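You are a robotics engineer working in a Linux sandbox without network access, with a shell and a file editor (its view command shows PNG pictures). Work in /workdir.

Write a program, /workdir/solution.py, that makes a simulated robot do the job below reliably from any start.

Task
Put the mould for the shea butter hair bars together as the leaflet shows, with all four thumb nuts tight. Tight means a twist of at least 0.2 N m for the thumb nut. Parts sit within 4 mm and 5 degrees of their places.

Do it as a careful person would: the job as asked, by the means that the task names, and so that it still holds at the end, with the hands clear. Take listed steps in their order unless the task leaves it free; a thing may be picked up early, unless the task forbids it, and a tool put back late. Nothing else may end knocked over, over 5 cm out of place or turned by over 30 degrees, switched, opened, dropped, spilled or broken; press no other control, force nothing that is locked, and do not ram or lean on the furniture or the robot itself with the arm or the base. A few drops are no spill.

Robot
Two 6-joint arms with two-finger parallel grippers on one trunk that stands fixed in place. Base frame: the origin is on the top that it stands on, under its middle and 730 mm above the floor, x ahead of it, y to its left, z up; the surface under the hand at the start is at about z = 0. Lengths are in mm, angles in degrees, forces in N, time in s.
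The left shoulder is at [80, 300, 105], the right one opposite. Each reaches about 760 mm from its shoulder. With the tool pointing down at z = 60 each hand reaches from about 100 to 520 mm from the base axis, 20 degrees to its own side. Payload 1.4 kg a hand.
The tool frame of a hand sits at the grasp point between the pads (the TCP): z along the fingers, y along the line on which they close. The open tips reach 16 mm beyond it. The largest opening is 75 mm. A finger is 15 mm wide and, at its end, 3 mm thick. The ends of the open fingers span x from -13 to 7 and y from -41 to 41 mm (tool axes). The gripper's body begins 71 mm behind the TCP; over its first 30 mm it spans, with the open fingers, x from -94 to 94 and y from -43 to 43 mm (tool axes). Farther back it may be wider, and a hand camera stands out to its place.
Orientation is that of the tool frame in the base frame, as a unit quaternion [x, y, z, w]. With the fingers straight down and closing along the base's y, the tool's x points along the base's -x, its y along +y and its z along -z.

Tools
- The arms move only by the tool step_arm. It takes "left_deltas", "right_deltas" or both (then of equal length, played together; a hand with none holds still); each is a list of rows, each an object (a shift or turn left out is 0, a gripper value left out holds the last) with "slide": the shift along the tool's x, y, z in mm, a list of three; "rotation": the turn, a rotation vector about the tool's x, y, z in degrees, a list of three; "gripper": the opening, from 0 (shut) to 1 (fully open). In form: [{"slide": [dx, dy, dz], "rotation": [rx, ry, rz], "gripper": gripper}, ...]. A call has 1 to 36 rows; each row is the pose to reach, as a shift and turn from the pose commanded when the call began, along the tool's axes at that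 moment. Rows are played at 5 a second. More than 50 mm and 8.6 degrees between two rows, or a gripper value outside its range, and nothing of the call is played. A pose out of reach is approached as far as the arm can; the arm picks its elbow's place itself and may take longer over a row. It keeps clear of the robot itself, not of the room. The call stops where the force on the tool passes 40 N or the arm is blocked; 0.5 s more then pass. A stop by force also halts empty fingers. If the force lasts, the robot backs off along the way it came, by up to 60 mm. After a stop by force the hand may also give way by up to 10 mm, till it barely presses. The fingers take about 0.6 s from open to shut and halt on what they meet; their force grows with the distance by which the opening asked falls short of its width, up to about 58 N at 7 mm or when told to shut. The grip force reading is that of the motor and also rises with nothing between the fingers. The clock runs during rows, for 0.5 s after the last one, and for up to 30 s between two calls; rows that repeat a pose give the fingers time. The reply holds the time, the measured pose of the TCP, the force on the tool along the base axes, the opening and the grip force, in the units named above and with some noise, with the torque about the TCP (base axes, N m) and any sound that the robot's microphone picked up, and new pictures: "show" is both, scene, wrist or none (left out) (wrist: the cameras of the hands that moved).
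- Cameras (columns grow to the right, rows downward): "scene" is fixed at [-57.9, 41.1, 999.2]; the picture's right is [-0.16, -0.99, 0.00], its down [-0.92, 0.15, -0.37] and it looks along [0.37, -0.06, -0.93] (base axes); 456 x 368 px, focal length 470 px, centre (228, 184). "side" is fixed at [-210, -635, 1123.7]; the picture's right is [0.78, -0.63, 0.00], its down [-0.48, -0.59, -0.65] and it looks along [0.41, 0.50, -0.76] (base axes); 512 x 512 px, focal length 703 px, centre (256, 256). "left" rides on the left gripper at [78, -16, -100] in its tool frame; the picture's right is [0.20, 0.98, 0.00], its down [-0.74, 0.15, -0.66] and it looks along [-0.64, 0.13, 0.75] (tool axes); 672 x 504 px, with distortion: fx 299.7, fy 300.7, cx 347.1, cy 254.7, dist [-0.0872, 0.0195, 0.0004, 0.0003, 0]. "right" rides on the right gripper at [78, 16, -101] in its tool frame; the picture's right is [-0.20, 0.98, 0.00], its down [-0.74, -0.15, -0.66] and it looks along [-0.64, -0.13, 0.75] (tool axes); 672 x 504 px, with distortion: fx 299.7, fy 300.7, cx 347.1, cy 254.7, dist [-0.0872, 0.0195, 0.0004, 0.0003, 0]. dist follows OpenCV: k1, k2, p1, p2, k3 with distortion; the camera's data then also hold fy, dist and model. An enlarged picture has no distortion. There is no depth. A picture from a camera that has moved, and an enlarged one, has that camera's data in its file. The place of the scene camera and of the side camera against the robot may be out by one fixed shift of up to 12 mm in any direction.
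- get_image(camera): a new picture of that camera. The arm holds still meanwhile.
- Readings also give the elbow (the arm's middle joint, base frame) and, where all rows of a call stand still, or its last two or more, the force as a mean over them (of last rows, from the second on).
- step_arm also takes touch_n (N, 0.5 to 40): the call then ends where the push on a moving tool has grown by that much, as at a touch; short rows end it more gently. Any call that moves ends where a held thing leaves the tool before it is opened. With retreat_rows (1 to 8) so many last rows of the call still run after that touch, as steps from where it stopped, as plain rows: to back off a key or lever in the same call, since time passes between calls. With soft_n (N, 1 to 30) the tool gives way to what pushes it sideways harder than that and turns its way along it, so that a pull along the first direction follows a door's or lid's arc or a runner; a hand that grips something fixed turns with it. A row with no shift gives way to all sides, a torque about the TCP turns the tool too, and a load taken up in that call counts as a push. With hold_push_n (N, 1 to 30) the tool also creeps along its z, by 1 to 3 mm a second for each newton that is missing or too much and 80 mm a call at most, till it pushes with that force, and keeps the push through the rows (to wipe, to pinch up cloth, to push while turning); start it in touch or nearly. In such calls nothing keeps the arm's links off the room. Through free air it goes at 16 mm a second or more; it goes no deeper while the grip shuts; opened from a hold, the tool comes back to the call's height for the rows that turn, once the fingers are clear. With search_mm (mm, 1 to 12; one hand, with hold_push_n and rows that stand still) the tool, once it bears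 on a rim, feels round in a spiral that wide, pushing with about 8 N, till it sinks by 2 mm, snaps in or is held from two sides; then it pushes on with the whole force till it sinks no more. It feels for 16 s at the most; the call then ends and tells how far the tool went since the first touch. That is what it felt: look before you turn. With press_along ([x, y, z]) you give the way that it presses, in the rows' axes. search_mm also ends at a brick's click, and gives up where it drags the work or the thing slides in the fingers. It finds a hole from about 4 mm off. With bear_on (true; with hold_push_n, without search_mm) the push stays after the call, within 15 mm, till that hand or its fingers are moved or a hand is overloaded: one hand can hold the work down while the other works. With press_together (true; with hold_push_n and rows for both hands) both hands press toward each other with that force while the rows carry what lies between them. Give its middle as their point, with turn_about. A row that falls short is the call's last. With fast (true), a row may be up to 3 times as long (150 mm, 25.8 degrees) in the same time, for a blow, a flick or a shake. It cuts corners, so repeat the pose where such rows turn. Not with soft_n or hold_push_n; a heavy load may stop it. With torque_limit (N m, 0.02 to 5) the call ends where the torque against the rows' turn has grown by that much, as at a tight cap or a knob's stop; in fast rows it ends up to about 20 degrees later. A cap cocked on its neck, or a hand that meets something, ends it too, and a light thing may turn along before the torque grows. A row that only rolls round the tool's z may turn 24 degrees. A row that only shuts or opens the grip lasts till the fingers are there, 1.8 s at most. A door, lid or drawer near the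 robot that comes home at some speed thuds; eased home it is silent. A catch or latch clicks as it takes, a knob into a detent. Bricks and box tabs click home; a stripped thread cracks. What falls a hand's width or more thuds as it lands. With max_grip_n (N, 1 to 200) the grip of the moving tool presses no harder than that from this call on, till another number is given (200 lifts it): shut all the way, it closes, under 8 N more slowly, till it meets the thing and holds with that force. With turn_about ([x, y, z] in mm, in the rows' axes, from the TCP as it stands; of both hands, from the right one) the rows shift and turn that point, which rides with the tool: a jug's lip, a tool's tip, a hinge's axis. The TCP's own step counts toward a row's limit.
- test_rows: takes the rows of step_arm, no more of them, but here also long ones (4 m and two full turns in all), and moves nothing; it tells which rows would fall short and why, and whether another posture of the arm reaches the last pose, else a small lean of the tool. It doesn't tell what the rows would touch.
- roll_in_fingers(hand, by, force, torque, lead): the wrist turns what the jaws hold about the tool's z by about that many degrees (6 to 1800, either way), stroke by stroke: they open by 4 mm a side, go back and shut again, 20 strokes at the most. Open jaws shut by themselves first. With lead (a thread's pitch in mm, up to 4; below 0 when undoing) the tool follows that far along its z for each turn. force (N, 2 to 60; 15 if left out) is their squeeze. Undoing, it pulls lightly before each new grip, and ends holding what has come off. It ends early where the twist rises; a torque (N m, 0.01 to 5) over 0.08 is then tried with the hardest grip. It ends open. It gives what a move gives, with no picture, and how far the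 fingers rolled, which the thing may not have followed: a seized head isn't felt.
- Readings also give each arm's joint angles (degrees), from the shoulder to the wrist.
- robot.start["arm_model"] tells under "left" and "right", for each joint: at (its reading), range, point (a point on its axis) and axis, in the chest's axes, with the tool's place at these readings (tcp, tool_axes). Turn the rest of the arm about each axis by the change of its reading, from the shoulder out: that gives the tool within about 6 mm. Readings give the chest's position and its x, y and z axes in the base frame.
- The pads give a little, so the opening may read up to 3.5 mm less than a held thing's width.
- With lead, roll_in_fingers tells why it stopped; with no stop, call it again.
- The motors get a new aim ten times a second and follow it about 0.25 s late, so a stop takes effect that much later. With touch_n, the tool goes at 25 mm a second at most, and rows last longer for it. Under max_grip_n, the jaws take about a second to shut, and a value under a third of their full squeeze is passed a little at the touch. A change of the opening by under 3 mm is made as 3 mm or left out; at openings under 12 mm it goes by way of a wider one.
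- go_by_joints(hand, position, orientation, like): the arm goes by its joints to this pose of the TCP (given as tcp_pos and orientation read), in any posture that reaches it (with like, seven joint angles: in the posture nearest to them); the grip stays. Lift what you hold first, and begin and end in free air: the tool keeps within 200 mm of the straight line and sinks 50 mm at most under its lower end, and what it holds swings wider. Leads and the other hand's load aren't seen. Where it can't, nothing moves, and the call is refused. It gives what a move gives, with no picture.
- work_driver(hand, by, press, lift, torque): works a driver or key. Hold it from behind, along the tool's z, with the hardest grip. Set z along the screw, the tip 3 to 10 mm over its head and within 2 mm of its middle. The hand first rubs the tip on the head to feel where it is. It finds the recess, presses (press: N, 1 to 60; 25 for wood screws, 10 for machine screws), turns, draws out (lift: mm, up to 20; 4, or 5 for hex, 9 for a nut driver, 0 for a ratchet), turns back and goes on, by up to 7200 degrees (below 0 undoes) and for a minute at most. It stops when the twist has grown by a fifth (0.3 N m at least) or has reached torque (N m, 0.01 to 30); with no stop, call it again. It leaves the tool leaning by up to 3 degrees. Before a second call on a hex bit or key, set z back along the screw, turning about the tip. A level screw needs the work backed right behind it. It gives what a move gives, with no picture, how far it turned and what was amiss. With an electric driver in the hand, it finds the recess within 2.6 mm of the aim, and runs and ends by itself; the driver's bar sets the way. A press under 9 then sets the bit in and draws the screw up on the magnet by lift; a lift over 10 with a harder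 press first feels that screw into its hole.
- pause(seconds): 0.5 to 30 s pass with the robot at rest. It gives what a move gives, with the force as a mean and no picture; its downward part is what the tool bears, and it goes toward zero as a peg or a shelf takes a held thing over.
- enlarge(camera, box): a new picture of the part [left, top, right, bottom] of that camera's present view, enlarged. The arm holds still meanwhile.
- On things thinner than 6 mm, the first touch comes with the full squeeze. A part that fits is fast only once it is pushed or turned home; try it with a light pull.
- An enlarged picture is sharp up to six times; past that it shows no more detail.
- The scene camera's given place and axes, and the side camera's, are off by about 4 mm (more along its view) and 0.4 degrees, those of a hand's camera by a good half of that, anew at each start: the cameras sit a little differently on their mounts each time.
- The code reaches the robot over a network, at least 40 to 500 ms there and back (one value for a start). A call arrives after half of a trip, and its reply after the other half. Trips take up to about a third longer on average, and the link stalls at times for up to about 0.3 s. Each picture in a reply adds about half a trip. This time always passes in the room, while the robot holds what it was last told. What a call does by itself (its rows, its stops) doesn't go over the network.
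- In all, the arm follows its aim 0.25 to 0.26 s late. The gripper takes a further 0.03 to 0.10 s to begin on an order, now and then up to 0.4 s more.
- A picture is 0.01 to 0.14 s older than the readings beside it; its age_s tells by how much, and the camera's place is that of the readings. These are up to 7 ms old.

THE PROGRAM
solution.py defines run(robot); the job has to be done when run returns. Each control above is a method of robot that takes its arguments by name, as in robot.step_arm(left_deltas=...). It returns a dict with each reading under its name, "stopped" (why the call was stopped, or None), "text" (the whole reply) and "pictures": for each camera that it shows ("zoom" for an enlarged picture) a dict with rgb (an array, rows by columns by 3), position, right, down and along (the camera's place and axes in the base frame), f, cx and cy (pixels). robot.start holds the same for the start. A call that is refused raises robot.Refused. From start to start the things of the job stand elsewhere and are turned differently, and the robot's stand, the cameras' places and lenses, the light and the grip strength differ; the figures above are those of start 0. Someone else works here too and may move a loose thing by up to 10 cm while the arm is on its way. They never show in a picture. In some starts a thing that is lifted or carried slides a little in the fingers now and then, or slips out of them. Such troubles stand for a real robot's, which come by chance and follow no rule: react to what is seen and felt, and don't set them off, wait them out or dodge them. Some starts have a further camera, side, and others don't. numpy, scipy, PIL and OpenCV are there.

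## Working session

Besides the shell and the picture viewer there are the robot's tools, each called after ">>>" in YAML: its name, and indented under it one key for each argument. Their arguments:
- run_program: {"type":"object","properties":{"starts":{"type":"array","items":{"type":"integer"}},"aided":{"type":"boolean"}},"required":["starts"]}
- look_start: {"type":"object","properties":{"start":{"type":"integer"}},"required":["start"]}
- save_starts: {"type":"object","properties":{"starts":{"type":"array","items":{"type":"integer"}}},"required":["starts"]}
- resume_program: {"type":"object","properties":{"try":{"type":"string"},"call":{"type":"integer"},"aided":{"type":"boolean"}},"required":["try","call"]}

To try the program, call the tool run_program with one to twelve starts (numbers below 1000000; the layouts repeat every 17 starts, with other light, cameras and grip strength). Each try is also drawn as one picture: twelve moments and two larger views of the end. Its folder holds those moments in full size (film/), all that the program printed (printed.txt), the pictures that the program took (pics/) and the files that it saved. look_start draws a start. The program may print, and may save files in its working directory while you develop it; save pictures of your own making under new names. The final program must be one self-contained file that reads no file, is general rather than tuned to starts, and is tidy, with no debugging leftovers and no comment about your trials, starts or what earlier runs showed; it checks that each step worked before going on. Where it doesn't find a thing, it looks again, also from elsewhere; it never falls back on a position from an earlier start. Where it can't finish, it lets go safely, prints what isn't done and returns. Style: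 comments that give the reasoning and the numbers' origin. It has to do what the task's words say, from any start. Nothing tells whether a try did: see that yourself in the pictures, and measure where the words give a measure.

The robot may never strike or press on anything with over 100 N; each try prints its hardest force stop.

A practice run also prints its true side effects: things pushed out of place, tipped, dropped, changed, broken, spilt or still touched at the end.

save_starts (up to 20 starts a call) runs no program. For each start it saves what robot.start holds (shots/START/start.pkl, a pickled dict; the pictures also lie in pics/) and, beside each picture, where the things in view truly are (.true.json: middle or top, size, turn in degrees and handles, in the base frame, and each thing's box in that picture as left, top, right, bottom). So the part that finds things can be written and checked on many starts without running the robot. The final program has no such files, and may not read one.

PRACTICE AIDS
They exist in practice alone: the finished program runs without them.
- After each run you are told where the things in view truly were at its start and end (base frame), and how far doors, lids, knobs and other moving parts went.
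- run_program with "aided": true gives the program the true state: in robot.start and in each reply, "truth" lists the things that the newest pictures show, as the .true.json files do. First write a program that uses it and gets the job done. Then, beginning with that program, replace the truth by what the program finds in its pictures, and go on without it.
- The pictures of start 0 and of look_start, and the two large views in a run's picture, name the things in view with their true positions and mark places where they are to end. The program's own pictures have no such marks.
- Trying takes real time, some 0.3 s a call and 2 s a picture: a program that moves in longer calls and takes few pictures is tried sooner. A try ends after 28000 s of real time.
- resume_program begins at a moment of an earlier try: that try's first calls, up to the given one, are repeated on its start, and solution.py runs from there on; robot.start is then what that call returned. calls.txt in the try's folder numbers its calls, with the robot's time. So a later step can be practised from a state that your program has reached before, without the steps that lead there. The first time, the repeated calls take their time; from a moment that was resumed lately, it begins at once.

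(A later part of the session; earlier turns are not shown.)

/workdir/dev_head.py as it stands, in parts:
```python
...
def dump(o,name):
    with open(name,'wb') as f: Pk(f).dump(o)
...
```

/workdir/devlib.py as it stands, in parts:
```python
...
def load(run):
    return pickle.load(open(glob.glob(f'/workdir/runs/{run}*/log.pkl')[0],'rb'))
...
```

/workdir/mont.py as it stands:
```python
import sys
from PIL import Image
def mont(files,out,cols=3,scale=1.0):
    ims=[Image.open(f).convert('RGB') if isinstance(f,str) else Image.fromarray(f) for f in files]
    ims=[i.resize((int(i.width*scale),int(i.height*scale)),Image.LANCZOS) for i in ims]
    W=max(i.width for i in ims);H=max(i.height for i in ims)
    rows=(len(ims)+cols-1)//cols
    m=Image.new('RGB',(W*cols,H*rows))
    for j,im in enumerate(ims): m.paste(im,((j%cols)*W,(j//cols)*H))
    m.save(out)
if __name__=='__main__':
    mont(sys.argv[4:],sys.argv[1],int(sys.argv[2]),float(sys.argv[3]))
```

View /workdir/v/m.png

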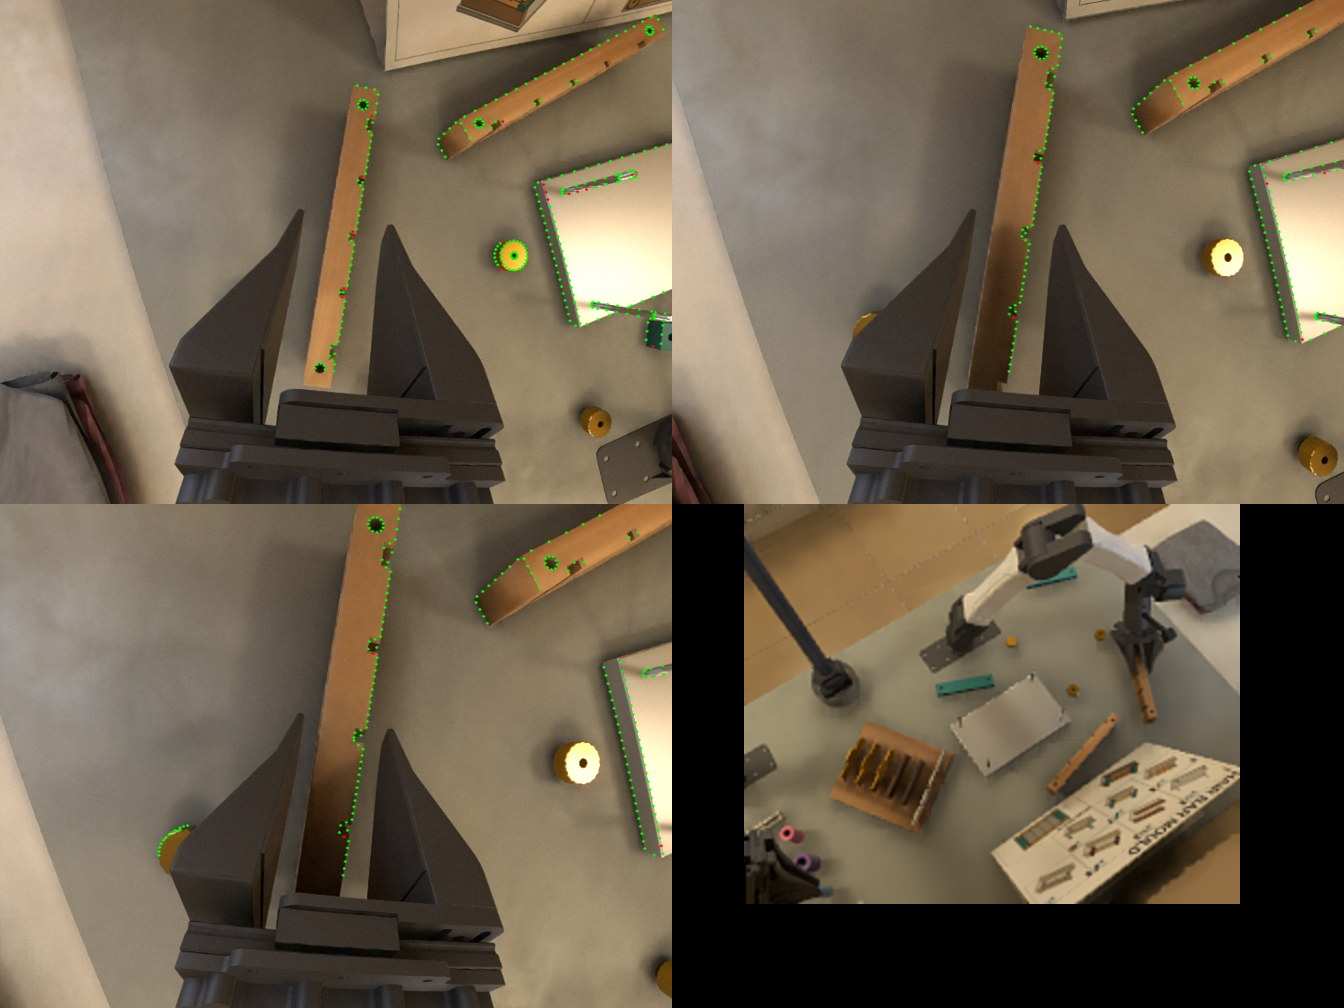

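```bash
cd /workdir; for s in 0 1 5 6 9 10 11 12 13 14 15; do d=runs/015_start$s; echo "== $s"; grep "in hand" $d/log.txt | awk '$5>1.6 || $7>1.8 || $10<0.6' | head -8; grep "plan\|placed" $d/log.txt | head -24 | awk '/plan/{printf "%s %s%s c%s ", $4,substr($5,1,1),($9==1?">":""),$7} /placed/{print $0}' | cut -c1-120; grep -c "view again" $d/log.txt; done
```

```text
== 0
wall l c1.3   45  112.5 placed [0.3 0.3 0.3] [-0.3 -0.1  0. ] match 0.97
wall l c3.2   89  224.2 placed [-0.2 -0.8  0.3] [ 0.2 -0.1 -0. ] match 0.97
end r c0.7  123  328.4 placed [ 0.6 -0.2 -0.2] [-0.7 -0.3  0.5] match 0.89
end r c2.7  152  394.6 placed [-1.5 -0.3  0.3] [ 0.   0.3 -0. ] match 0.86
long r c2.0  184  522.5 placed [ 0.7 -1.2  0.4] [0.1 0.  0.2] match 0.99
cross r c2.9  219  595.9 placed [ 1.2 -0.3  0.1] [-0.4 -0.1 -0. ] match 0.98
cross r c3.3  249  660.5 placed [1.9 0.4 0.2] [-0.2 -0.1 -0.3] match 1.00
cross r c3.7  283  734.6 placed [2.3 0.2 0.3] [-0.  -0.1  0.4] match 0.94
bar r c3.0 
0
== 1
 112  290.4 in hand 2.2 mm 2.7 deg, match 0.95
 115  296.5 in hand 3.4 mm 2.9 deg, match 0.97
 146  363.1 in hand 2.5 mm 1.7 deg, match 0.96
 163  405.3 in hand 2.0 mm 0.6 deg, match 1.00
 229  603.9 in hand 1.8 mm 0.8 deg, match 0.89
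 255  658.8 in hand 2.2 mm 0.9 deg, match 0.87
wall l c1.1   56  122.7 placed [-0.2 -0.8  0.3] [ 0.2  0.  -0. ] match 0.98
wall l c3.7   91  215.1 placed [-0.  -0.2  0.3] [-0. -0. -0.] match 0.96
end l c2.7  120  303.6 placed [-0.2  0.3  0.1] [ 0.1  0.1 -0.1] match 0.81
end r c3.3  151  370.8 placed [-0.4  0.2 -0.1] [-0.1 -0.2  0. ] match 0.94
long r c6.5  183  499.0 placed [0.3 1.9 0.2] [-0.  -0.1 -0.1] match 0.97
cross l c2.9  214  567.5 placed [-2.1  0.9  0.1] [ 0.1 -0.1  0. ] match 0.99
cross l c3.3  240  621.9 placed [-2.1  0.5  0. ] [0.3 0.  0.1] match 0.92
cross l c3.3  266  677.6 placed [-1.1  0.3  0.3] [ 0.3 -0.  -0. ] match 0.97
bar l c2.7  293  730.2 placed [ 0.6 -0.3  0.1] [-0.2  0.1 -0.2] match 1.00
bar l c2.9 
0
== 5
 114  295.2 in hand 3.1 mm 3.1 deg, match 0.92
 146  357.1 in hand 2.2 mm 1.3 deg, match 0.98
 161  383.2 in hand 2.4 mm 1.3 deg, match 1.00
wall l c1.4   53  113.4 placed [-0.5 -0.5  0.1] [-0.2 -0.2  0. ] match 0.91
wall l c1.9   97  214.2 placed [ 0.2 -0.   0.4] [ 0.2  0.1 -0.1] match 0.97
end r c0.4  134  327.2 placed [-1.1  0.3 -0.1] [-0.1 -0.3  0.9] match 0.91
end r c2.8  166  390.6 placed [-1.2 -0.4 -0.1] [ 0.2 -0.1  1. ] match 0.97
long r c1.8  195  509.1 placed [-0.1  0.8  0.2] [-0.8  0.   0.8] match 0.97
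cross r c2.6  225  569.2 placed [-0.5 -1.   0.3] [-0.  -0.1  0.5] match 0.97
cross r c3.1  258  630.8 placed [-0.  -0.9  0.1] [-0.1  0.   0.2] match 0.96
cross r c3.6  288  686.6 placed [-0.5 -0.5  0.1] [-0.3  0.   0.3] match 0.96
bar l c4.6 
0
== 6
  70  162.5 in hand 2.4 mm 0.6 deg, match 0.99
 144  379.5 in hand 2.4 mm 0.9 deg, match 0.86
wall l c3.1   56  124.7 placed [-0.9 -0.7  0.3] [0.1 0.  0.1] match 0.91
wall r c6.7   93  262.3 placed [-0.6  0.9  0.6] [0.  0.1 0. ] match 1.00
end r c0.4  120  322.0 placed [ 1.5 -0.  -0.1] [0.  0.1 1.2] match 0.94
end r c2.7  149  387.0 placed [-2.1  0.3  0.1] [0.2 0.  1.1] match 0.85
long r c1.5  178  507.8 placed [-1.5  2.4  0.3] [-0.2  0.1 -0.2] match 0.91
cross r c3.1  208  573.2 placed [-1.9 -0.3  0.3] [0.1 0.1 0.9] match 0.97
cross r c4.9  235  632.7 placed [-1.9 -0.   0.3] [-0.1  0.1  0.8] match 0.93
cross r c8.6 
0
== 9
 270  665.2 in hand 2.1 mm 0.2 deg, match 0.98
wall l c0.1   41   96.5 placed [-0.3  0.8  0.3] [-0.  -0.1  0. ] match 1.00
wall l c2.4  196  491.1 placed [-0.  -1.   0.2] [0.1 0.2 0. ] match 0.97
end l c1.8  234  564.5 placed [-1.9  0.   0.2] [-0.3  0.2  0.2] match 0.87
end r> c15.5 end l c0.7  287  692.0 placed [ 1.9 -0.7 -0.1] [-0.1 -0.   0.4] match 0.93
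long l c2.7 
0
== 10
wall l c1.4   51  118.2 placed [-0.4 -0.   0.2] [-0.3 -0.   0.1] match 0.99
wall l c2.0 
0
== 11
 114  288.1 in hand 2.0 mm 1.5 deg, match 0.99
 362  848.4 in hand 1.8 mm 2.3 deg, match 0.92
 368  857.5 in hand 1.4 mm 2.2 deg, match 1.00
 372  870.2 in hand 1.3 mm 2.0 deg, match 1.00
 481 1124.7 in hand 2.7 mm 2.2 deg, match 0.99
 490 1137.8 in hand 1.2 mm 2.5 deg, match 1.00
 602 1409.0 in hand 1.9 mm 1.1 deg, match 1.00
 832 1843.4 in hand 1.2 mm 2.1 deg, match 1.00
wall l c1.6   42   99.8 placed [-0.5 -0.8  0.3] [-0.1  0.1  0. ] match 0.99
wall l c1.7   88  175.3 placed [ 0.4 -0.1  0.5] [-0.  -0.1  0.4] match 1.00
end r c0.8  119  294.0 placed [ 1.  -0.8  0.1] [0.4 0.  0.4] match 0.93
end r c3.5  148  350.3 placed [-1.6  1.1  0.2] [ 0.2 -0.1  0.3] match 0.95
long r c2.3  174  403.9 placed [-1.4 -1.5  0.3] [0.1 0.1 0.1] match 0.96
cross r c3.2  210  528.6 placed [ 0.6 -0.5  0. ] [-0.1 -0.  -0.2] match 0.96
cross r c3.7  240  587.8 placed [ 1.  -0.3  0.2] [ 0.   0.  -0.2] match 0.96
cross r c4.7  273  647.8 placed [-1.   1.3  0.3] [ 0.4  0.  -0.1] match 0.96
bar l c2.9  305  711.9 placed [-0.6  0.5  0.3] [ 0.  -0.   0.4] match 0.94
bar l c4.3  350  817.1 placed [-1.1 -0.8  0.1] [-0.3  0.   0.3] match 1.00
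nut l c2.8 nut l c3.5 nut l c3.6 nut l> c13.2 
0
== 12
  23   69.4 in hand 4.4 mm 0.3 deg, match 1.00
wall l c0.6   55  110.7 placed [-0.4  0.1  0.4] [-0.2 -0.1  0.1] match 0.98
wall l c1.2   99  233.9 placed [ 0.7 -0.9  0.5] [ 0.2  0.1 -0. ] match 1.00
end r c3.4 
0
== 13
wall l c0.9 
0
== 14
  24   78.6 in hand 1.8 mm 0.3 deg, match 1.00
 111  324.4 in hand 2.1 mm 2.1 deg, match 0.99
 114  330.6 in hand 2.2 mm 1.2 deg, match 0.97
 221  574.9 in hand 5.7 mm 2.5 deg, match 0.60
 224  579.3 in hand 0.7 mm 1.4 deg, match 0.58
wall l c0.4   56  123.6 placed [-0.6  0.4  0.4] [-0.  -0.2  0.1] match 0.97
wall l c1.2   87  235.1 placed [ 0.9 -0.6  0.5] [ 0.3  0.1 -0.2] match 1.00
end r c1.2  119  337.8 placed [1.6 1.2 0. ] [0.  0.  0.1] match 0.88
end r c8.5  229  586.0 placed [ 1.6 -0.5 -0.3] [-0.1  0.1  0.7] match 0.95
long r c2.8  264  658.6 placed [0.7 0.6 0.2] [-0.3 -0.1 -1.4] match 0.94
cross r c3.4  293  717.9 placed [1.8 1.6 0.1] [ 0.5 -0.   0.2] match 1.00
cross r c4.0 
0
== 15
 123  318.4 in hand 2.2 mm 1.9 deg, match 0.93
wall l c1.8   56  113.5 placed [ 0.7 -0.9  0.3] [0.1 0.  0. ] match 0.98
wall l c2.4   96  225.5 placed [0.8 0.1 0.2] [-0.2 -0.1  0.2] match 1.00
end r c0.7  128  325.0 placed [0.3 0.3 0. ] [-0.3 -0.1 -1.1] match 0.88
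end r c3.6 
0
```

```bash
cd /workdir; grep -v "  view\|in hand" runs/015_start9/log.txt | awk '$1>41 && $1<197' | cut -c1-130 | head -60; echo; grep -v "  view\|in hand" runs/015_start14/log.txt | awk '$1>119 && $1<230' | cut -c1-130 | head -48
```

```text
  47  117.4 near [ 0.9 -2.2 -5. ] [0.5 0.4 0.1]
  49  121.0 at grasp [ 2.6  0.4 -0.1] [-0.2 -0.3 -0.1]
  51  124.3 at grasp [ 1.   0.7 -0.8] [-0.1  0.4  0.2]
  57  137.1 line up [ 3.3  0.9 -0. ] [ 1.5 -7.2 -1. ] height 29.1 worst 5.25 leeway 10.7
  60  191.2 line up [ 1.8 -3.3 -0. ] [-0.7  0.1  0.1] height 3.2 worst 3.94 leeway 10.7
  63  195.1 line up [ 0.3 -2.7 -0. ] [-0.5  0.4  0.1] height 3.5 worst 2.86 leeway 10.7
  66  198.8 line up [-0.3 -3.4 -0. ] [-0.6  0.6  0.1] height 3.4 worst 3.68 leeway 10.7
  69  202.6 line up [ 2.3 -2.5 -0. ] [-0.2  0.1  0.3] height 3.8 worst 3.89 leeway 10.7
  72  206.4 line up [ 0.8 -2.6 -0. ] [-0.2  0.3  0.2] height 3.9 worst 3.22 leeway 10.8
  75  210.1 line up [ 0.1 -3.1 -0. ] [-0.2  0.3 -0.3] height 3.8 worst 3.73 leeway 10.7
  81  218.2 dipped -0.3 [-2.7  0.6 66.3]
  84  222.2 line up [-0.7 -2.9 -0. ] [-0.1  0.6  0.1] height 4.4 worst 3.23 leeway 10.7
  87  227.6 line up [-0.1 -3.6 -0. ] [-0.1  0.5  0.2] height 4.5 worst 3.95 leeway 10.7
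  90  232.6 line up [ 0.9 -2.7 -0. ] [0.2 0.3 0.3] height 4.8 worst 3.43 leeway 10.8
  93  237.4 line up [-1.2 -4.1 -0. ] [ 0.1  0.3 -0. ] height 5.7 worst 4.29 leeway 11.1
  96  272.1 line up [ 0.6 -2.3 -0. ] [ 0.7 -0.1  0.2] height 6.6 worst 2.82 leeway 10.7
  99  276.8 line up [ 1.2 -2.8 -0. ] [ 0.6 -0.1  0.2] height 6.4 worst 3.36 leeway 10.8
 102  281.6 line up [ 0.6 -4.  -0. ] [ 0.7 -0.  -0. ] height 6.6 worst 4.09 leeway 10.9
 108  291.0 dipped -0.1 [-3.4  0.1 66.6]
 111  295.0 line up [ 1.1 -3.7 -0. ] [-0.1 -0.2  0.1] height 4.8 worst 4.07 leeway 10.7
 114  299.7 line up [ 1.3 -4.4 -0. ] [ 0.2 -0.2  0.2] height 5.1 worst 4.96 leeway 10.8
 117  305.1 line up [ 0.1 -2.9 -0. ] [0.7 0.  0.3] height 5.8 worst 3.54 leeway 10.8
 120  310.0 line up [ 0.8 -3.3 -0. ] [ 0.6 -0.2  0.1] height 5.8 worst 3.49 leeway 10.8
 123  314.8 line up [ 0.8 -2.5 -0. ] [ 0.9 -0.3 -0.1] height 6.2 worst 2.89 leeway 10.8
 126  319.4 line up [ 0.2 -2.8 -0. ] [ 0.9 -0.1  0.1] height 6.1 worst 3.02 leeway 10.7
 129  324.1 line up [ 1.5 -2.4 -0. ] [ 1.  -0.4  0.2] height 6.6 worst 3.11 leeway 10.8
 135  333.4 dipped -0.2 [-2.9  0.3 66.6]
 138  337.7 line up [-1.5 -3.4 -0. ] [-0.1 -0.4  0.3] height 4.5 worst 4.22 leeway 10.8
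 141  342.3 line up [ 1.  -3.7 -0. ] [-0.  -0.9  0.4] height 4.7 worst 4.55 leeway 10.8
 144  347.1 line up [ 0.8 -3.  -0. ] [ 0.2 -1.   0.2] height 4.9 worst 3.52 leeway 10.8
 147  352.0 line up [ 1.2 -3.  -0. ] [ 0.3 -1.1  0.2] height 5.1 worst 3.69 leeway 10.8
 150  357.8 line up [ 1.3 -3.8 -0. ] [ 0.5 -1.2  0.1] height 5.4 worst 4.22 leeway 10.9
 153  362.6 line up [ 1.4 -2.9 -0. ] [ 0.9 -1.2  0.3] height 6.1 worst 3.76 leeway 10.8
 156  367.4 line up [ 2.  -3.3 -0. ] [ 1.1 -1.4  0.2] height 6.5 worst 4.30 leeway 10.9
 162  377.5 dipped 0.2 [-3.7 -1.6 65.1]
 165  440.8 line up [ 1.2 -5.7 -0. ] [ 0.8 -1.1  0.1] height 3.9 worst 6.00 leeway 10.5
 168  444.6 line up [ 0.3 -6.7 -0. ] [-1.3  0.1 -0. ] height 5.2 worst 6.78 leeway 10.6
 171  448.6 line up [ 0.7 -2.6 -0. ] [-0.7  0.2 -0. ] height 5.0 worst 2.73 leeway 10.6
 174  453.2 line up [ 1.9 -2.5 -0. ] [-1.1 -0.1  0.2] height 6.2 worst 3.51 leeway 10.7
 177  458.0 line up [ 1.2 -3.4 -0. ] [-1.   0.   0.1] height 6.4 worst 3.86 leeway 10.9
 180  462.9 line up [-0.4 -2.7 -0. ] [-0.7  0.3  0.2] height 6.8 worst 3.14 leeway 10.8
 183  467.9 line up [ 1.  -2.6 -0. ] [-0.7 -0.1  0.1] height 6.9 worst 3.01 leeway 10.8
 189  477.2 dipped -8.3 [-0.8 -0.9 58.2]
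 192  484.4 lowered [ 0.1 -1.1  0.2] 0.4
 196  491.1 placed [-0.  -1.   0.2] [0.1 0.2 0. ] match 0.97
 196  491.1 CHECKPOINT end
 196  491.1 plan end left cost 1.8 spot 0 margin 6 grasp [-4.7  0.  46. ] [ 0.2  0.  -1. ]

 124  351.0 near [ 0.1 -0.9 -1.9] [ 0.5 -0.2 -0.1]
 126  355.0 at grasp [ 0.2 -0.7  0.3] [-0.1  0.3  0.5]
 132  369.6 line up [-17.2 -35.7   4.6] [-5.1  7.4 -0.5] height 180.6 worst 40.05 leeway 6.1
 135  376.8 line up [ 1.8  2.3 -0. ] [ 1.1 -1.1 -0.1] height 7.8 worst 3.01 leeway 8.2
 138  381.9 line up [ 0.1  0.9 -0. ] [ 0.8 -0.7  0.2] height 8.8 worst 1.10 leeway 8.6
 141  386.9 line up [-0.3 -0.5 -0. ] [ 0.5 -0.7 -0.1] height 7.1 worst 0.64 leeway 8.5
 144  391.8 dipped 5.6 [ 1.7  4.1 50.4]
 147  396.4 line up [-2.2 -4.9 -0. ] [-0.  -0.3 -0. ] height 13.1 worst 5.46 leeway 8.6
 150  401.1 line up [-0.  -0.9 -0. ] [-0.3  0.1  0.4] height 7.8 worst 1.25 leeway 8.8
 153  406.8 line up [ 0.2  0.9 -0. ] [0.4 0.1 0. ] height 9.6 worst 0.98 leeway 9.0
 156  411.9 line up [-0.6 -1.  -0. ] [ 0.2  0.1 -0. ] height 14.0 worst 1.15 leeway 8.9
 159  416.1 line up [ 0.2 -0.8 -0. ] [-0.3  0.  -0. ] height 4.7 worst 0.83 leeway 9.0
 162  420.8 dipped 2.7 [ 1.4  4.6 47.6]
 165  484.3 line up [-1.5 -2.6 -0. ] [-0.6  0.2 -0. ] height 7.6 worst 3.03 leeway 8.3
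 168  489.2 line up [ 0.1  0.7 -0. ] [ 0.1 -0.1  0. ] height 7.1 worst 0.67 leeway 8.5
 171  493.7 dipped 0.9 [ 0.3  1.8 45.9]
 174  498.1 line up [-0.3 -3.  -0. ] [-0.1 -0.2  0. ] height 4.2 worst 3.02 leeway 9.5
 177  503.1 line up [ 0.   0.9 -0. ] [ 0.8 -0.2  0.1] height 5.6 worst 0.99 leeway 9.5
 180  508.4 line up [ 0.3  0.1 -0. ] [ 0.8 -0.3  0. ] height 9.5 worst 0.37 leeway 9.5
 183  513.8 dipped -3.0 [ 0.1  0.2 41.7]
 186  517.9 line up [ 1.2 -0.5 -0. ] [ 0.5 -0.2  0.1] height 2.3 worst 1.30 leeway 8.9
 189  522.0 line up [-0.2  0.1 -0. ] [ 0.3 -0.  -0.3] height 0.5 worst 0.48 leeway 9.0
 192  525.8 line up [-0.8 -1.  -0. ] [-0.1  0.1  0.2] height 7.4 worst 1.40 leeway 9.1
 195  530.8 line up [-1.1 -3.5 -0. ] [-0.3  0.1  0.2] height 12.5 worst 3.78 leeway 9.2
 198  534.9 line up [-0.3 -1.2 -0. ] [-0.5  0.1 -0.2] height 10.8 worst 1.39 leeway 9.0
 201  539.9 line up [ 0.1 -1.3 -0. ] [-0.5 -0.  -0.1] height 11.0 worst 1.43 leeway 9.0
 204  544.9 line up [-0.1  0.4 -0. ] [-0.1  0.   0. ] height 13.7 worst 0.39 leeway 9.0
 210  553.9 dipped 0.4 [ 2.4  3.3 45.4]
 213  558.2 line up [-3.6 -2.1 -0. ] [-0.1  0.   0. ] height 11.6 worst 4.19 leeway 9.4
 216  563.2 line up [ 0.1  0.6 -0. ] [ 0.2 -0.9  0.1] height 8.4 worst 0.66 leeway 9.5
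 219  568.0 dipped -4.5 [-1.7 -0.4 39.5]
 222  574.9 lowered [-3.9  0.4  4.7] 7.2
 225  579.3 lowered [-2.4  0.   1.2] 1.3
 229  586.0 placed [ 1.6 -0.5 -0.3] [-0.1  0.1  0.7] match 0.95
 229  586.0 CHECKPOINT long
 229  586.0 plan long right cost 2.8 spot 0 margin 6 grasp [24.7 -0.  45. ] [-0.2  0.  -1. ]
```

```bash
cd /workdir; grep "plan" runs/015_start9/log.txt | sed -n 2p; grep "plan" runs/015_start14/log.txt | sed -n 4p; d=runs/015_start9; e=runs/015_start14; python3 mont.py v/m.png 2 1 $d/o0066.jpg $d/o0066w.jpg $e/o0144.jpg $e/o0144w.jpg
```

```text
  41   96.5 plan wall left cost 2.4 spot 0 margin 6 grasp [-0.8  0.  41.9] [ 0.2 -0.  -1. ]
 119  337.8 plan end right cost 8.5 spot 0 margin 6 grasp [12.4  0.  46.3] [ 0.3 -0.  -0.9]
```

View /workdir/v/m.png

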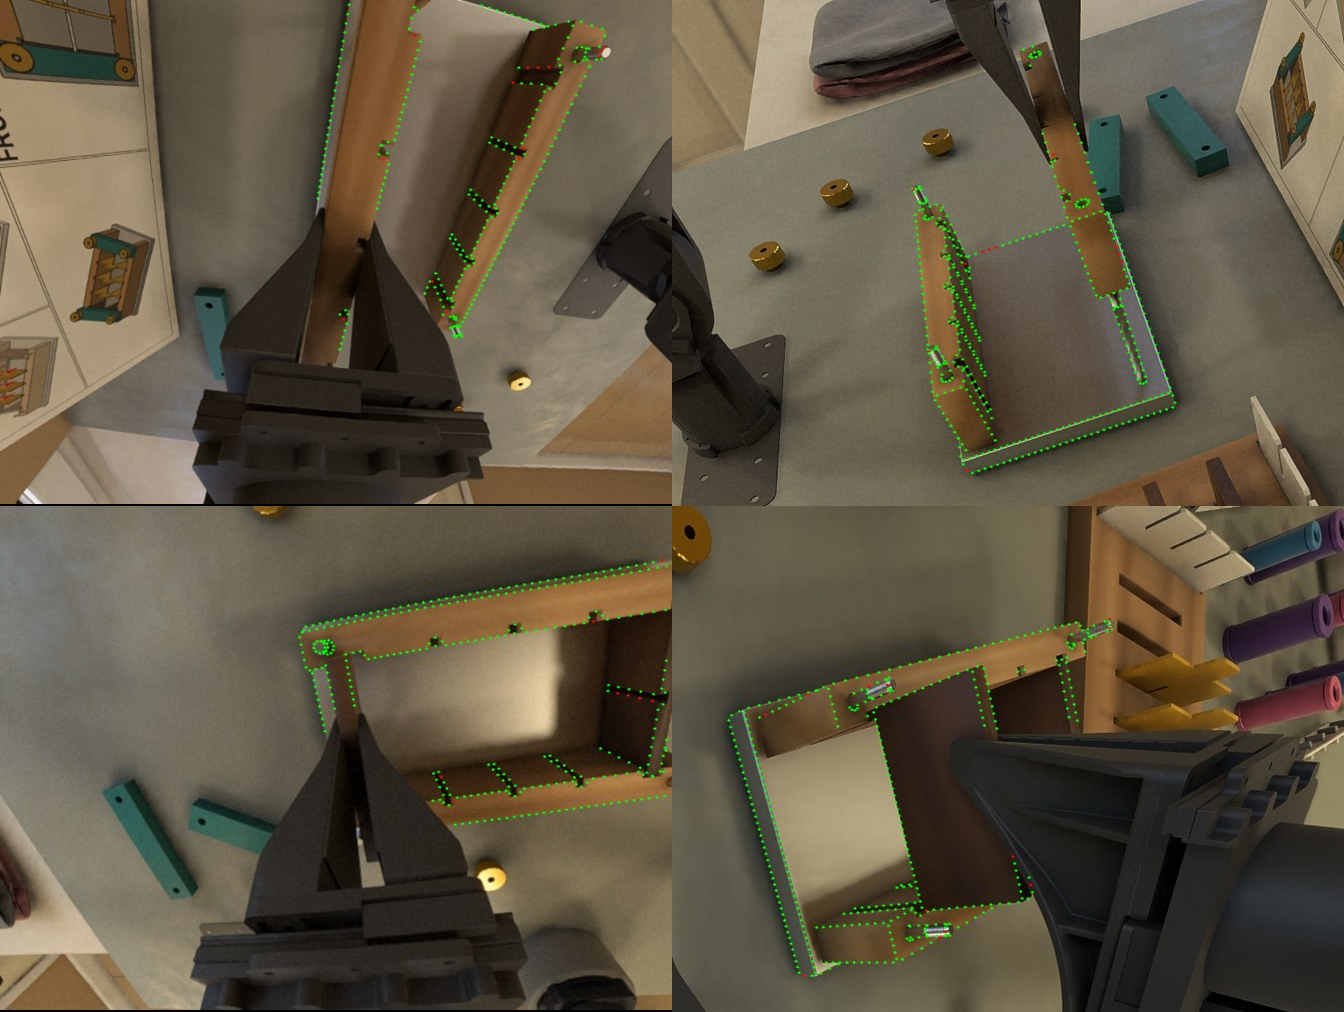

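```bash
cd /workdir; sed -n 380,398p runs/015_start11/calls.txt | tr '\n' ';'; echo; cat > an13.py <<'E'
import pickle,sys,numpy as np
np.set_printoptions(precision=1,suppress=True,linewidth=200)
LOG,rep,keep=pickle.load(open('runs/015_start11/log.pkl','rb'))
pickle.dump(([l for l in LOG if l[0] not in('move','follow') or l[2]<900 or l[2]>7930],rep[:900],rep[7930:]),open('log11.pkl','wb'))
t0=0
for i in list(range(379,392))+list(range(440,471))+list(range(8030,8066)):
    n,k,r=rep[i]; h='left' if i<1000 else 'right'
    rows=k.get(h+'_deltas',[])
    print(i+1,n,len(rows),{a:b for a,b in k.items() if a in('fast','torque_limit','max_grip_n')},r.get('time_s'),r.get(h+'_tcp_pos'),(r.get(h+'_joint angles') or [0])[-1],'M',r.get(h+'_moment'),'w',r.get(h+'_width'),r.get(h+'_finger_force'),(r.get('stopped') or '')[:40])
E
python3 an13.py; ls shots | tr '\n' ' '; ls shots/0 shots/0/pics; cat devlib.py | head -50
```

```text
380 884.1 s enlarge;381 887.6 s step_arm;382 891.3 s step_arm;383 894.5 s step_arm;384 895.6 s step_arm;385 897.4 s step_arm;386 904.0 s step_arm;387 904.6 s get_image;388 904.9 s enlarge;389 909.1 s step_arm;390 912.7 s step_arm;391 916.3 s step_arm;392 917.4 s step_arm;393 919.2 s step_arm;394 925.8 s step_arm;395 926.0 s get_image;396 926.4 s enlarge;397 929.9 s step_arm;398 933.5 s step_arm;
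380 enlarge 0 {} None None 0 M None w None None 
381 step_arm 6 {'max_grip_n': 24} 887.6 [244.1, 120.4, 103.7] 111.7 M [-0.06, 0.06, -0.06] w 26.0 20.1 
382 step_arm 12 {'fast': True, 'torque_limit': 0.22} 891.3 [241.5, 128.2, 102.5] 0.4 M [-0.07, -0.02, 0.08] w 26.0 19.7 
383 step_arm 12 {'fast': True, 'torque_limit': 0.22} 894.5 [250.1, 126.5, 101.4] -111.6 M [-0.05, -0.07, 0.08] w 26.0 19.7 
384 step_arm 1 {} 895.6 [250.9, 126.2, 101.8] -112.1 M [0.0, -0.03, 0.01] w 26.0 20.2 
385 step_arm 4 {'max_grip_n': 200} 897.4 [250.9, 126.0, 101.9] -112.1 M [0.02, 0.01, -0.02] w 44.0 0.1 
386 step_arm 29 {'fast': True} 904.0 [246.3, 122.2, 102.0] 111.8 M [0.04, 0.0, -0.07] w 44.0 0.2 
387 get_image 0 {} None None 0 M None w None None 
388 enlarge 0 {} None None 0 M None w None None 
389 step_arm 6 {'max_grip_n': 24} 909.1 [244.3, 122.9, 102.1] 111.9 M [0.04, 0.11, -0.11] w 24.6 21.2 
390 step_arm 12 {'fast': True, 'torque_limit': 0.22} 912.7 [243.8, 126.5, 101.1] -0.4 M [0.15, -0.08, 0.09] w 24.6 20.6 
391 step_arm 12 {'fast': True, 'torque_limit': 0.22} 916.3 [247.2, 125.5, 100.2] -111.0 M [-0.26, -0.04, 0.09] w 24.6 21.0 
392 step_arm 1 {} 917.4 [247.9, 125.2, 100.1] -111.5 M [-0.13, -0.13, -0.04] w 24.6 20.2 
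441 step_arm 4 {'max_grip_n': 200} 1043.1 [249.2, 125.3, 96.3] -111.8 M [-0.03, -0.01, 0.01] w 44.6 0.0 
442 step_arm 29 {'fast': True} 1049.7 [246.0, 122.3, 96.3] 113.1 M [0.0, -0.04, -0.03] w 44.6 0.1 
443 get_image 0 {} None None 0 M None w None None 
444 enlarge 0 {} None None 0 M None w None None 
445 step_arm 6 {'max_grip_n': 24} 1054.2 [244.6, 122.8, 96.5] 113.1 M [-0.03, 0.09, -0.07] w 26.0 20.7 
446 step_arm 12 {'fast': True, 'torque_limit': 0.22} 1059.0 [230.1, 136.5, 98.4] 2.3 M [0.15, -0.02, 0.08] w 19.6 7.7 
447 step_arm 12 {'fast': True, 'torque_limit': 0.22} 1060.5 [227.9, 141.1, 100.2] -2.6 M [0.01, 0.02, -0.02] w 0.0 41.4 stopped in row 1 (left hand): the held t
448 go_by_joints 0 {} 1061.8 [227.7, 141.6, 100.2] -2.6 M [0.0, 0.02, 0.03] w 0.0 41.6 
449 step_arm 7 {} 1064.0 [228.2, 141.8, 130.5] -2.7 M [0.0, 0.01, -0.02] w 0.0 41.7 
450 step_arm 25 {} 1069.8 [245.3, 121.6, 129.9] 113.2 M [0.0, -0.05, -0.01] w 44.4 0.0 
451 get_image 0 {} None None 0 M None w None None 
452 enlarge 0 {} None None 0 M None w None None 
453 step_arm 6 {} 1073.3 [246.3, 123.4, 114.5] 113.5 M [0.03, -0.01, 0.05] w 44.4 0.1 
454 get_image 0 {} None None 0 M None w None None 
455 enlarge 0 {} None None 0 M None w None None 
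456 step_arm 4 {'max_grip_n': 200} 1076.3 [246.3, 123.3, 114.6] 113.5 M [-0.01, 0.0, 0.04] w 44.4 0.0 
457 step_arm 7 {'fast': True} 1078.5 [244.2, 123.8, 97.3] 113.6 M [0.01, 0.05, 0.0] w 44.4 0.1 
458 get_image 0 {} None None 0 M None w None None 
459 enlarge 0 {} None None 0 M None w None None 
460 step_arm 4 {'max_grip_n': 200} 1082.0 [244.9, 123.5, 97.2] 113.6 M [-0.04, 0.18, -0.06] w 24.4 53.6 
461 step_arm 3 {} 1083.4 [245.7, 124.3, 97.3] 112.1 M [-0.07, -0.04, 0.26] w 24.2 54.1 
462 step_arm 3 {} 1084.8 [245.6, 124.2, 97.3] 111.0 M [-0.12, 0.0, 0.36] w 24.2 53.6 
463 step_arm 3 {} 1086.2 [245.5, 124.0, 97.2] 109.4 M [0.19, 0.06, 0.44] w 24.2 54.2 
464 step_arm 3 {} 1087.5 [245.5, 124.1, 97.3] 107.8 M [0.21, 0.01, 0.54] w 24.2 54.0 
465 step_arm 3 {} 1088.9 [245.2, 123.8, 97.3] 105.9 M [0.13, 0.05, 0.58] w 24.2 53.4 
466 step_arm 2 {} 1090.1 [245.2, 123.9, 97.4] 105.8 M [0.1, 0.03, 0.06] w 24.2 53.9 
467 step_arm 4 {'max_grip_n': 200} 1091.9 [245.0, 123.9, 97.4] 105.8 M [0.03, 0.03, -0.05] w 44.2 0.1 
468 step_arm 11 {} 1094.8 [244.7, 123.7, 127.7] 105.7 M [-0.01, 0.03, -0.01] w 44.2 0.0 
469 get_image 0 {} None None 0 M None w None None 
470 enlarge 0 {} None None 0 M None w None None 
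471 step_arm 24 {} 1102.4 [312.0, 428.6, 127.3] -7.0 M [0.03, -0.09, -0.01] w 44.2 0.0 
8031 step_arm 4 {'max_grip_n': 200} 8681.0 [353.0, -63.2, 95.5] 112.1 M [0.0, -0.01, -0.02] w 44.6 0.1 
8032 step_arm 28 {'fast': True} 8687.4 [351.3, -71.1, 96.1] -113.5 M [0.05, 0.06, -0.06] w 44.6 0.0 
8033 get_image 0 {} None None 0 M None w None None 
8034 enlarge 0 {} None None 0 M None w None None 
8035 step_arm 6 {'max_grip_n': 24} 8692.0 [351.0, -71.9, 96.1] -113.5 M [-0.17, 0.07, -0.15] w 25.8 20.9 
8036 step_arm 12 {'fast': True, 'torque_limit': 0.22} 8696.4 [346.3, -68.4, 94.4] 1.2 M [-0.1, 0.13, 0.19] w 24.6 19.7 
8037 step_arm 11 {'fast': True, 'torque_limit': 0.22} 8700.8 [345.1, -50.5, 104.8] 106.4 M [0.03, 0.02, 0.02] w 0.0 41.1 stopped in row 10 (right hand): the held
8038 go_by_joints 0 {} 8704.3 [344.7, -50.0, 104.9] 106.4 M [0.01, -0.03, -0.05] w 0.0 41.8 
8039 step_arm 7 {} 8706.5 [345.4, -50.1, 134.6] 106.4 M [0.02, -0.02, -0.01] w 0.0 41.4 
8040 step_arm 36 {} 8714.6 [352.8, -75.6, 126.5] -101.3 M [0.09, -0.01, -0.02] w 44.0 0.1 
8041 step_arm 6 {} 8716.5 [355.5, -66.0, 125.9] -114.1 M [0.11, 0.01, -0.01] w 44.0 0.0 
8042 get_image 0 {} None None 0 M None w None None 
8043 enlarge 0 {} None None 0 M None w None None 
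8044 step_arm 7 {} 8720.4 [352.3, -71.0, 113.2] -112.0 M [0.03, 0.0, 0.02] w 44.0 0.1 
8045 get_image 0 {} None None 0 M None w None None 
8046 enlarge 0 {} None None 0 M None w None None 
8047 step_arm 4 {'max_grip_n': 200} 8723.6 [352.4, -71.0, 113.3] -112.0 M [0.05, 0.0, -0.01] w 44.0 0.0 
8048 step_arm 7 {'fast': True} 8725.8 [351.6, -72.2, 95.9] -112.0 M [-0.11, 0.09, -0.02] w 44.0 0.0 
8049 get_image 0 {} None None 0 M None w None None 
8050 enlarge 0 {} None None 0 M None w None None 
8051 step_arm 4 {'max_grip_n': 200} 8729.1 [351.3, -71.0, 95.9] -112.0 M [0.12, 0.09, 0.01] w 25.2 54.0 
8052 step_arm 3 {} 8730.5 [350.8, -70.6, 95.4] -110.1 M [-0.07, -0.01, 0.07] w 25.0 54.0 
8053 step_arm 3 {} 8731.9 [351.2, -71.3, 95.5] -106.9 M [-0.16, 0.03, -0.1] w 24.6 53.5 
8054 step_arm 3 {} 8733.3 [350.5, -72.1, 95.2] -105.6 M [-0.04, -0.03, -0.01] w 24.4 54.0 
8055 step_arm 3 {} 8734.7 [350.7, -72.1, 95.1] -104.3 M [-0.06, 0.05, 0.12] w 24.4 53.5 
8056 step_arm 3 {} 8736.0 [350.8, -72.2, 95.0] -103.0 M [0.06, 0.06, 0.27] w 24.2 53.5 
8057 step_arm 3 {} 8737.4 [350.5, -72.1, 95.0] -101.5 M [0.18, -0.08, 0.43] w 24.0 53.8 
8058 step_arm 3 {} 8738.8 [350.6, -71.9, 95.0] -100.2 M [0.01, 0.16, 0.49] w 24.2 53.6 
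8059 step_arm 3 {} 8740.2 [350.2, -72.1, 94.9] -98.1 M [0.21, -0.01, 0.52] w 24.2 53.8 
8060 step_arm 3 {} 8741.5 [350.6, -72.4, 94.9] -96.8 M [0.02, 0.09, 0.57] w 24.2 53.9 
8061 step_arm 2 {} 8742.7 [350.8, -72.0, 95.5] -96.8 M [0.12, -0.03, 0.06] w 24.2 53.8 
8062 step_arm 4 {'max_grip_n': 200} 8744.5 [350.8, -72.4, 95.5] -96.9 M [0.07, -0.05, 0.03] w 44.2 0.2 
8063 step_arm 11 {} 8747.5 [350.8, -73.1, 126.0] -96.9 M [-0.02, -0.01, -0.02] w 44.2 0.1 
8064 get_image 0 {} None None 0 M None w None None 
8065 enlarge 0 {} None None 0 M None w None None 
8066 step_arm 16 {} 8753.0 [385.8, -272.0, 256.7] -79.1 M [0.0, 0.07, 0.04] w 14.2 0.1 
0 1 10 11 12 13 14 15 16 2 3 4 5 6 7 8 9 shots/0:
pics
start.pkl

shots/0/pics:
000_left.json
000_left.png
000_left.true.json
000_right.json
000_right.png
000_right.true.json
000_scene.json
000_scene.png
000_scene.true.json
000_side.json
000_side.png
000_side.true.json
import pickle,glob,json,sys,time
import numpy as np, cv2
np.set_printoptions(precision=2,suppress=True,linewidth=200)
def load(run):
    return pickle.load(open(glob.glob(f'/workdir/runs/{run}*/log.pkl')[0],'rb'))
def truth(i):
    th={}
    for f in glob.glob(f'/workdir/shots/{i}/pics/*.true.json'):
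        for t in json.load(open(f))['things']: th[(t['name'],tuple(t['centre']))]=t
    return list(th.values())
KIND={'long mould wall':'wall','mould end wall':'end','clamp bar':'bar','long divider':'long','cross divider':'cross','thumb nut':'nut','slotted block':'block','mould base':'base','leaflet':'leaflet'}
```

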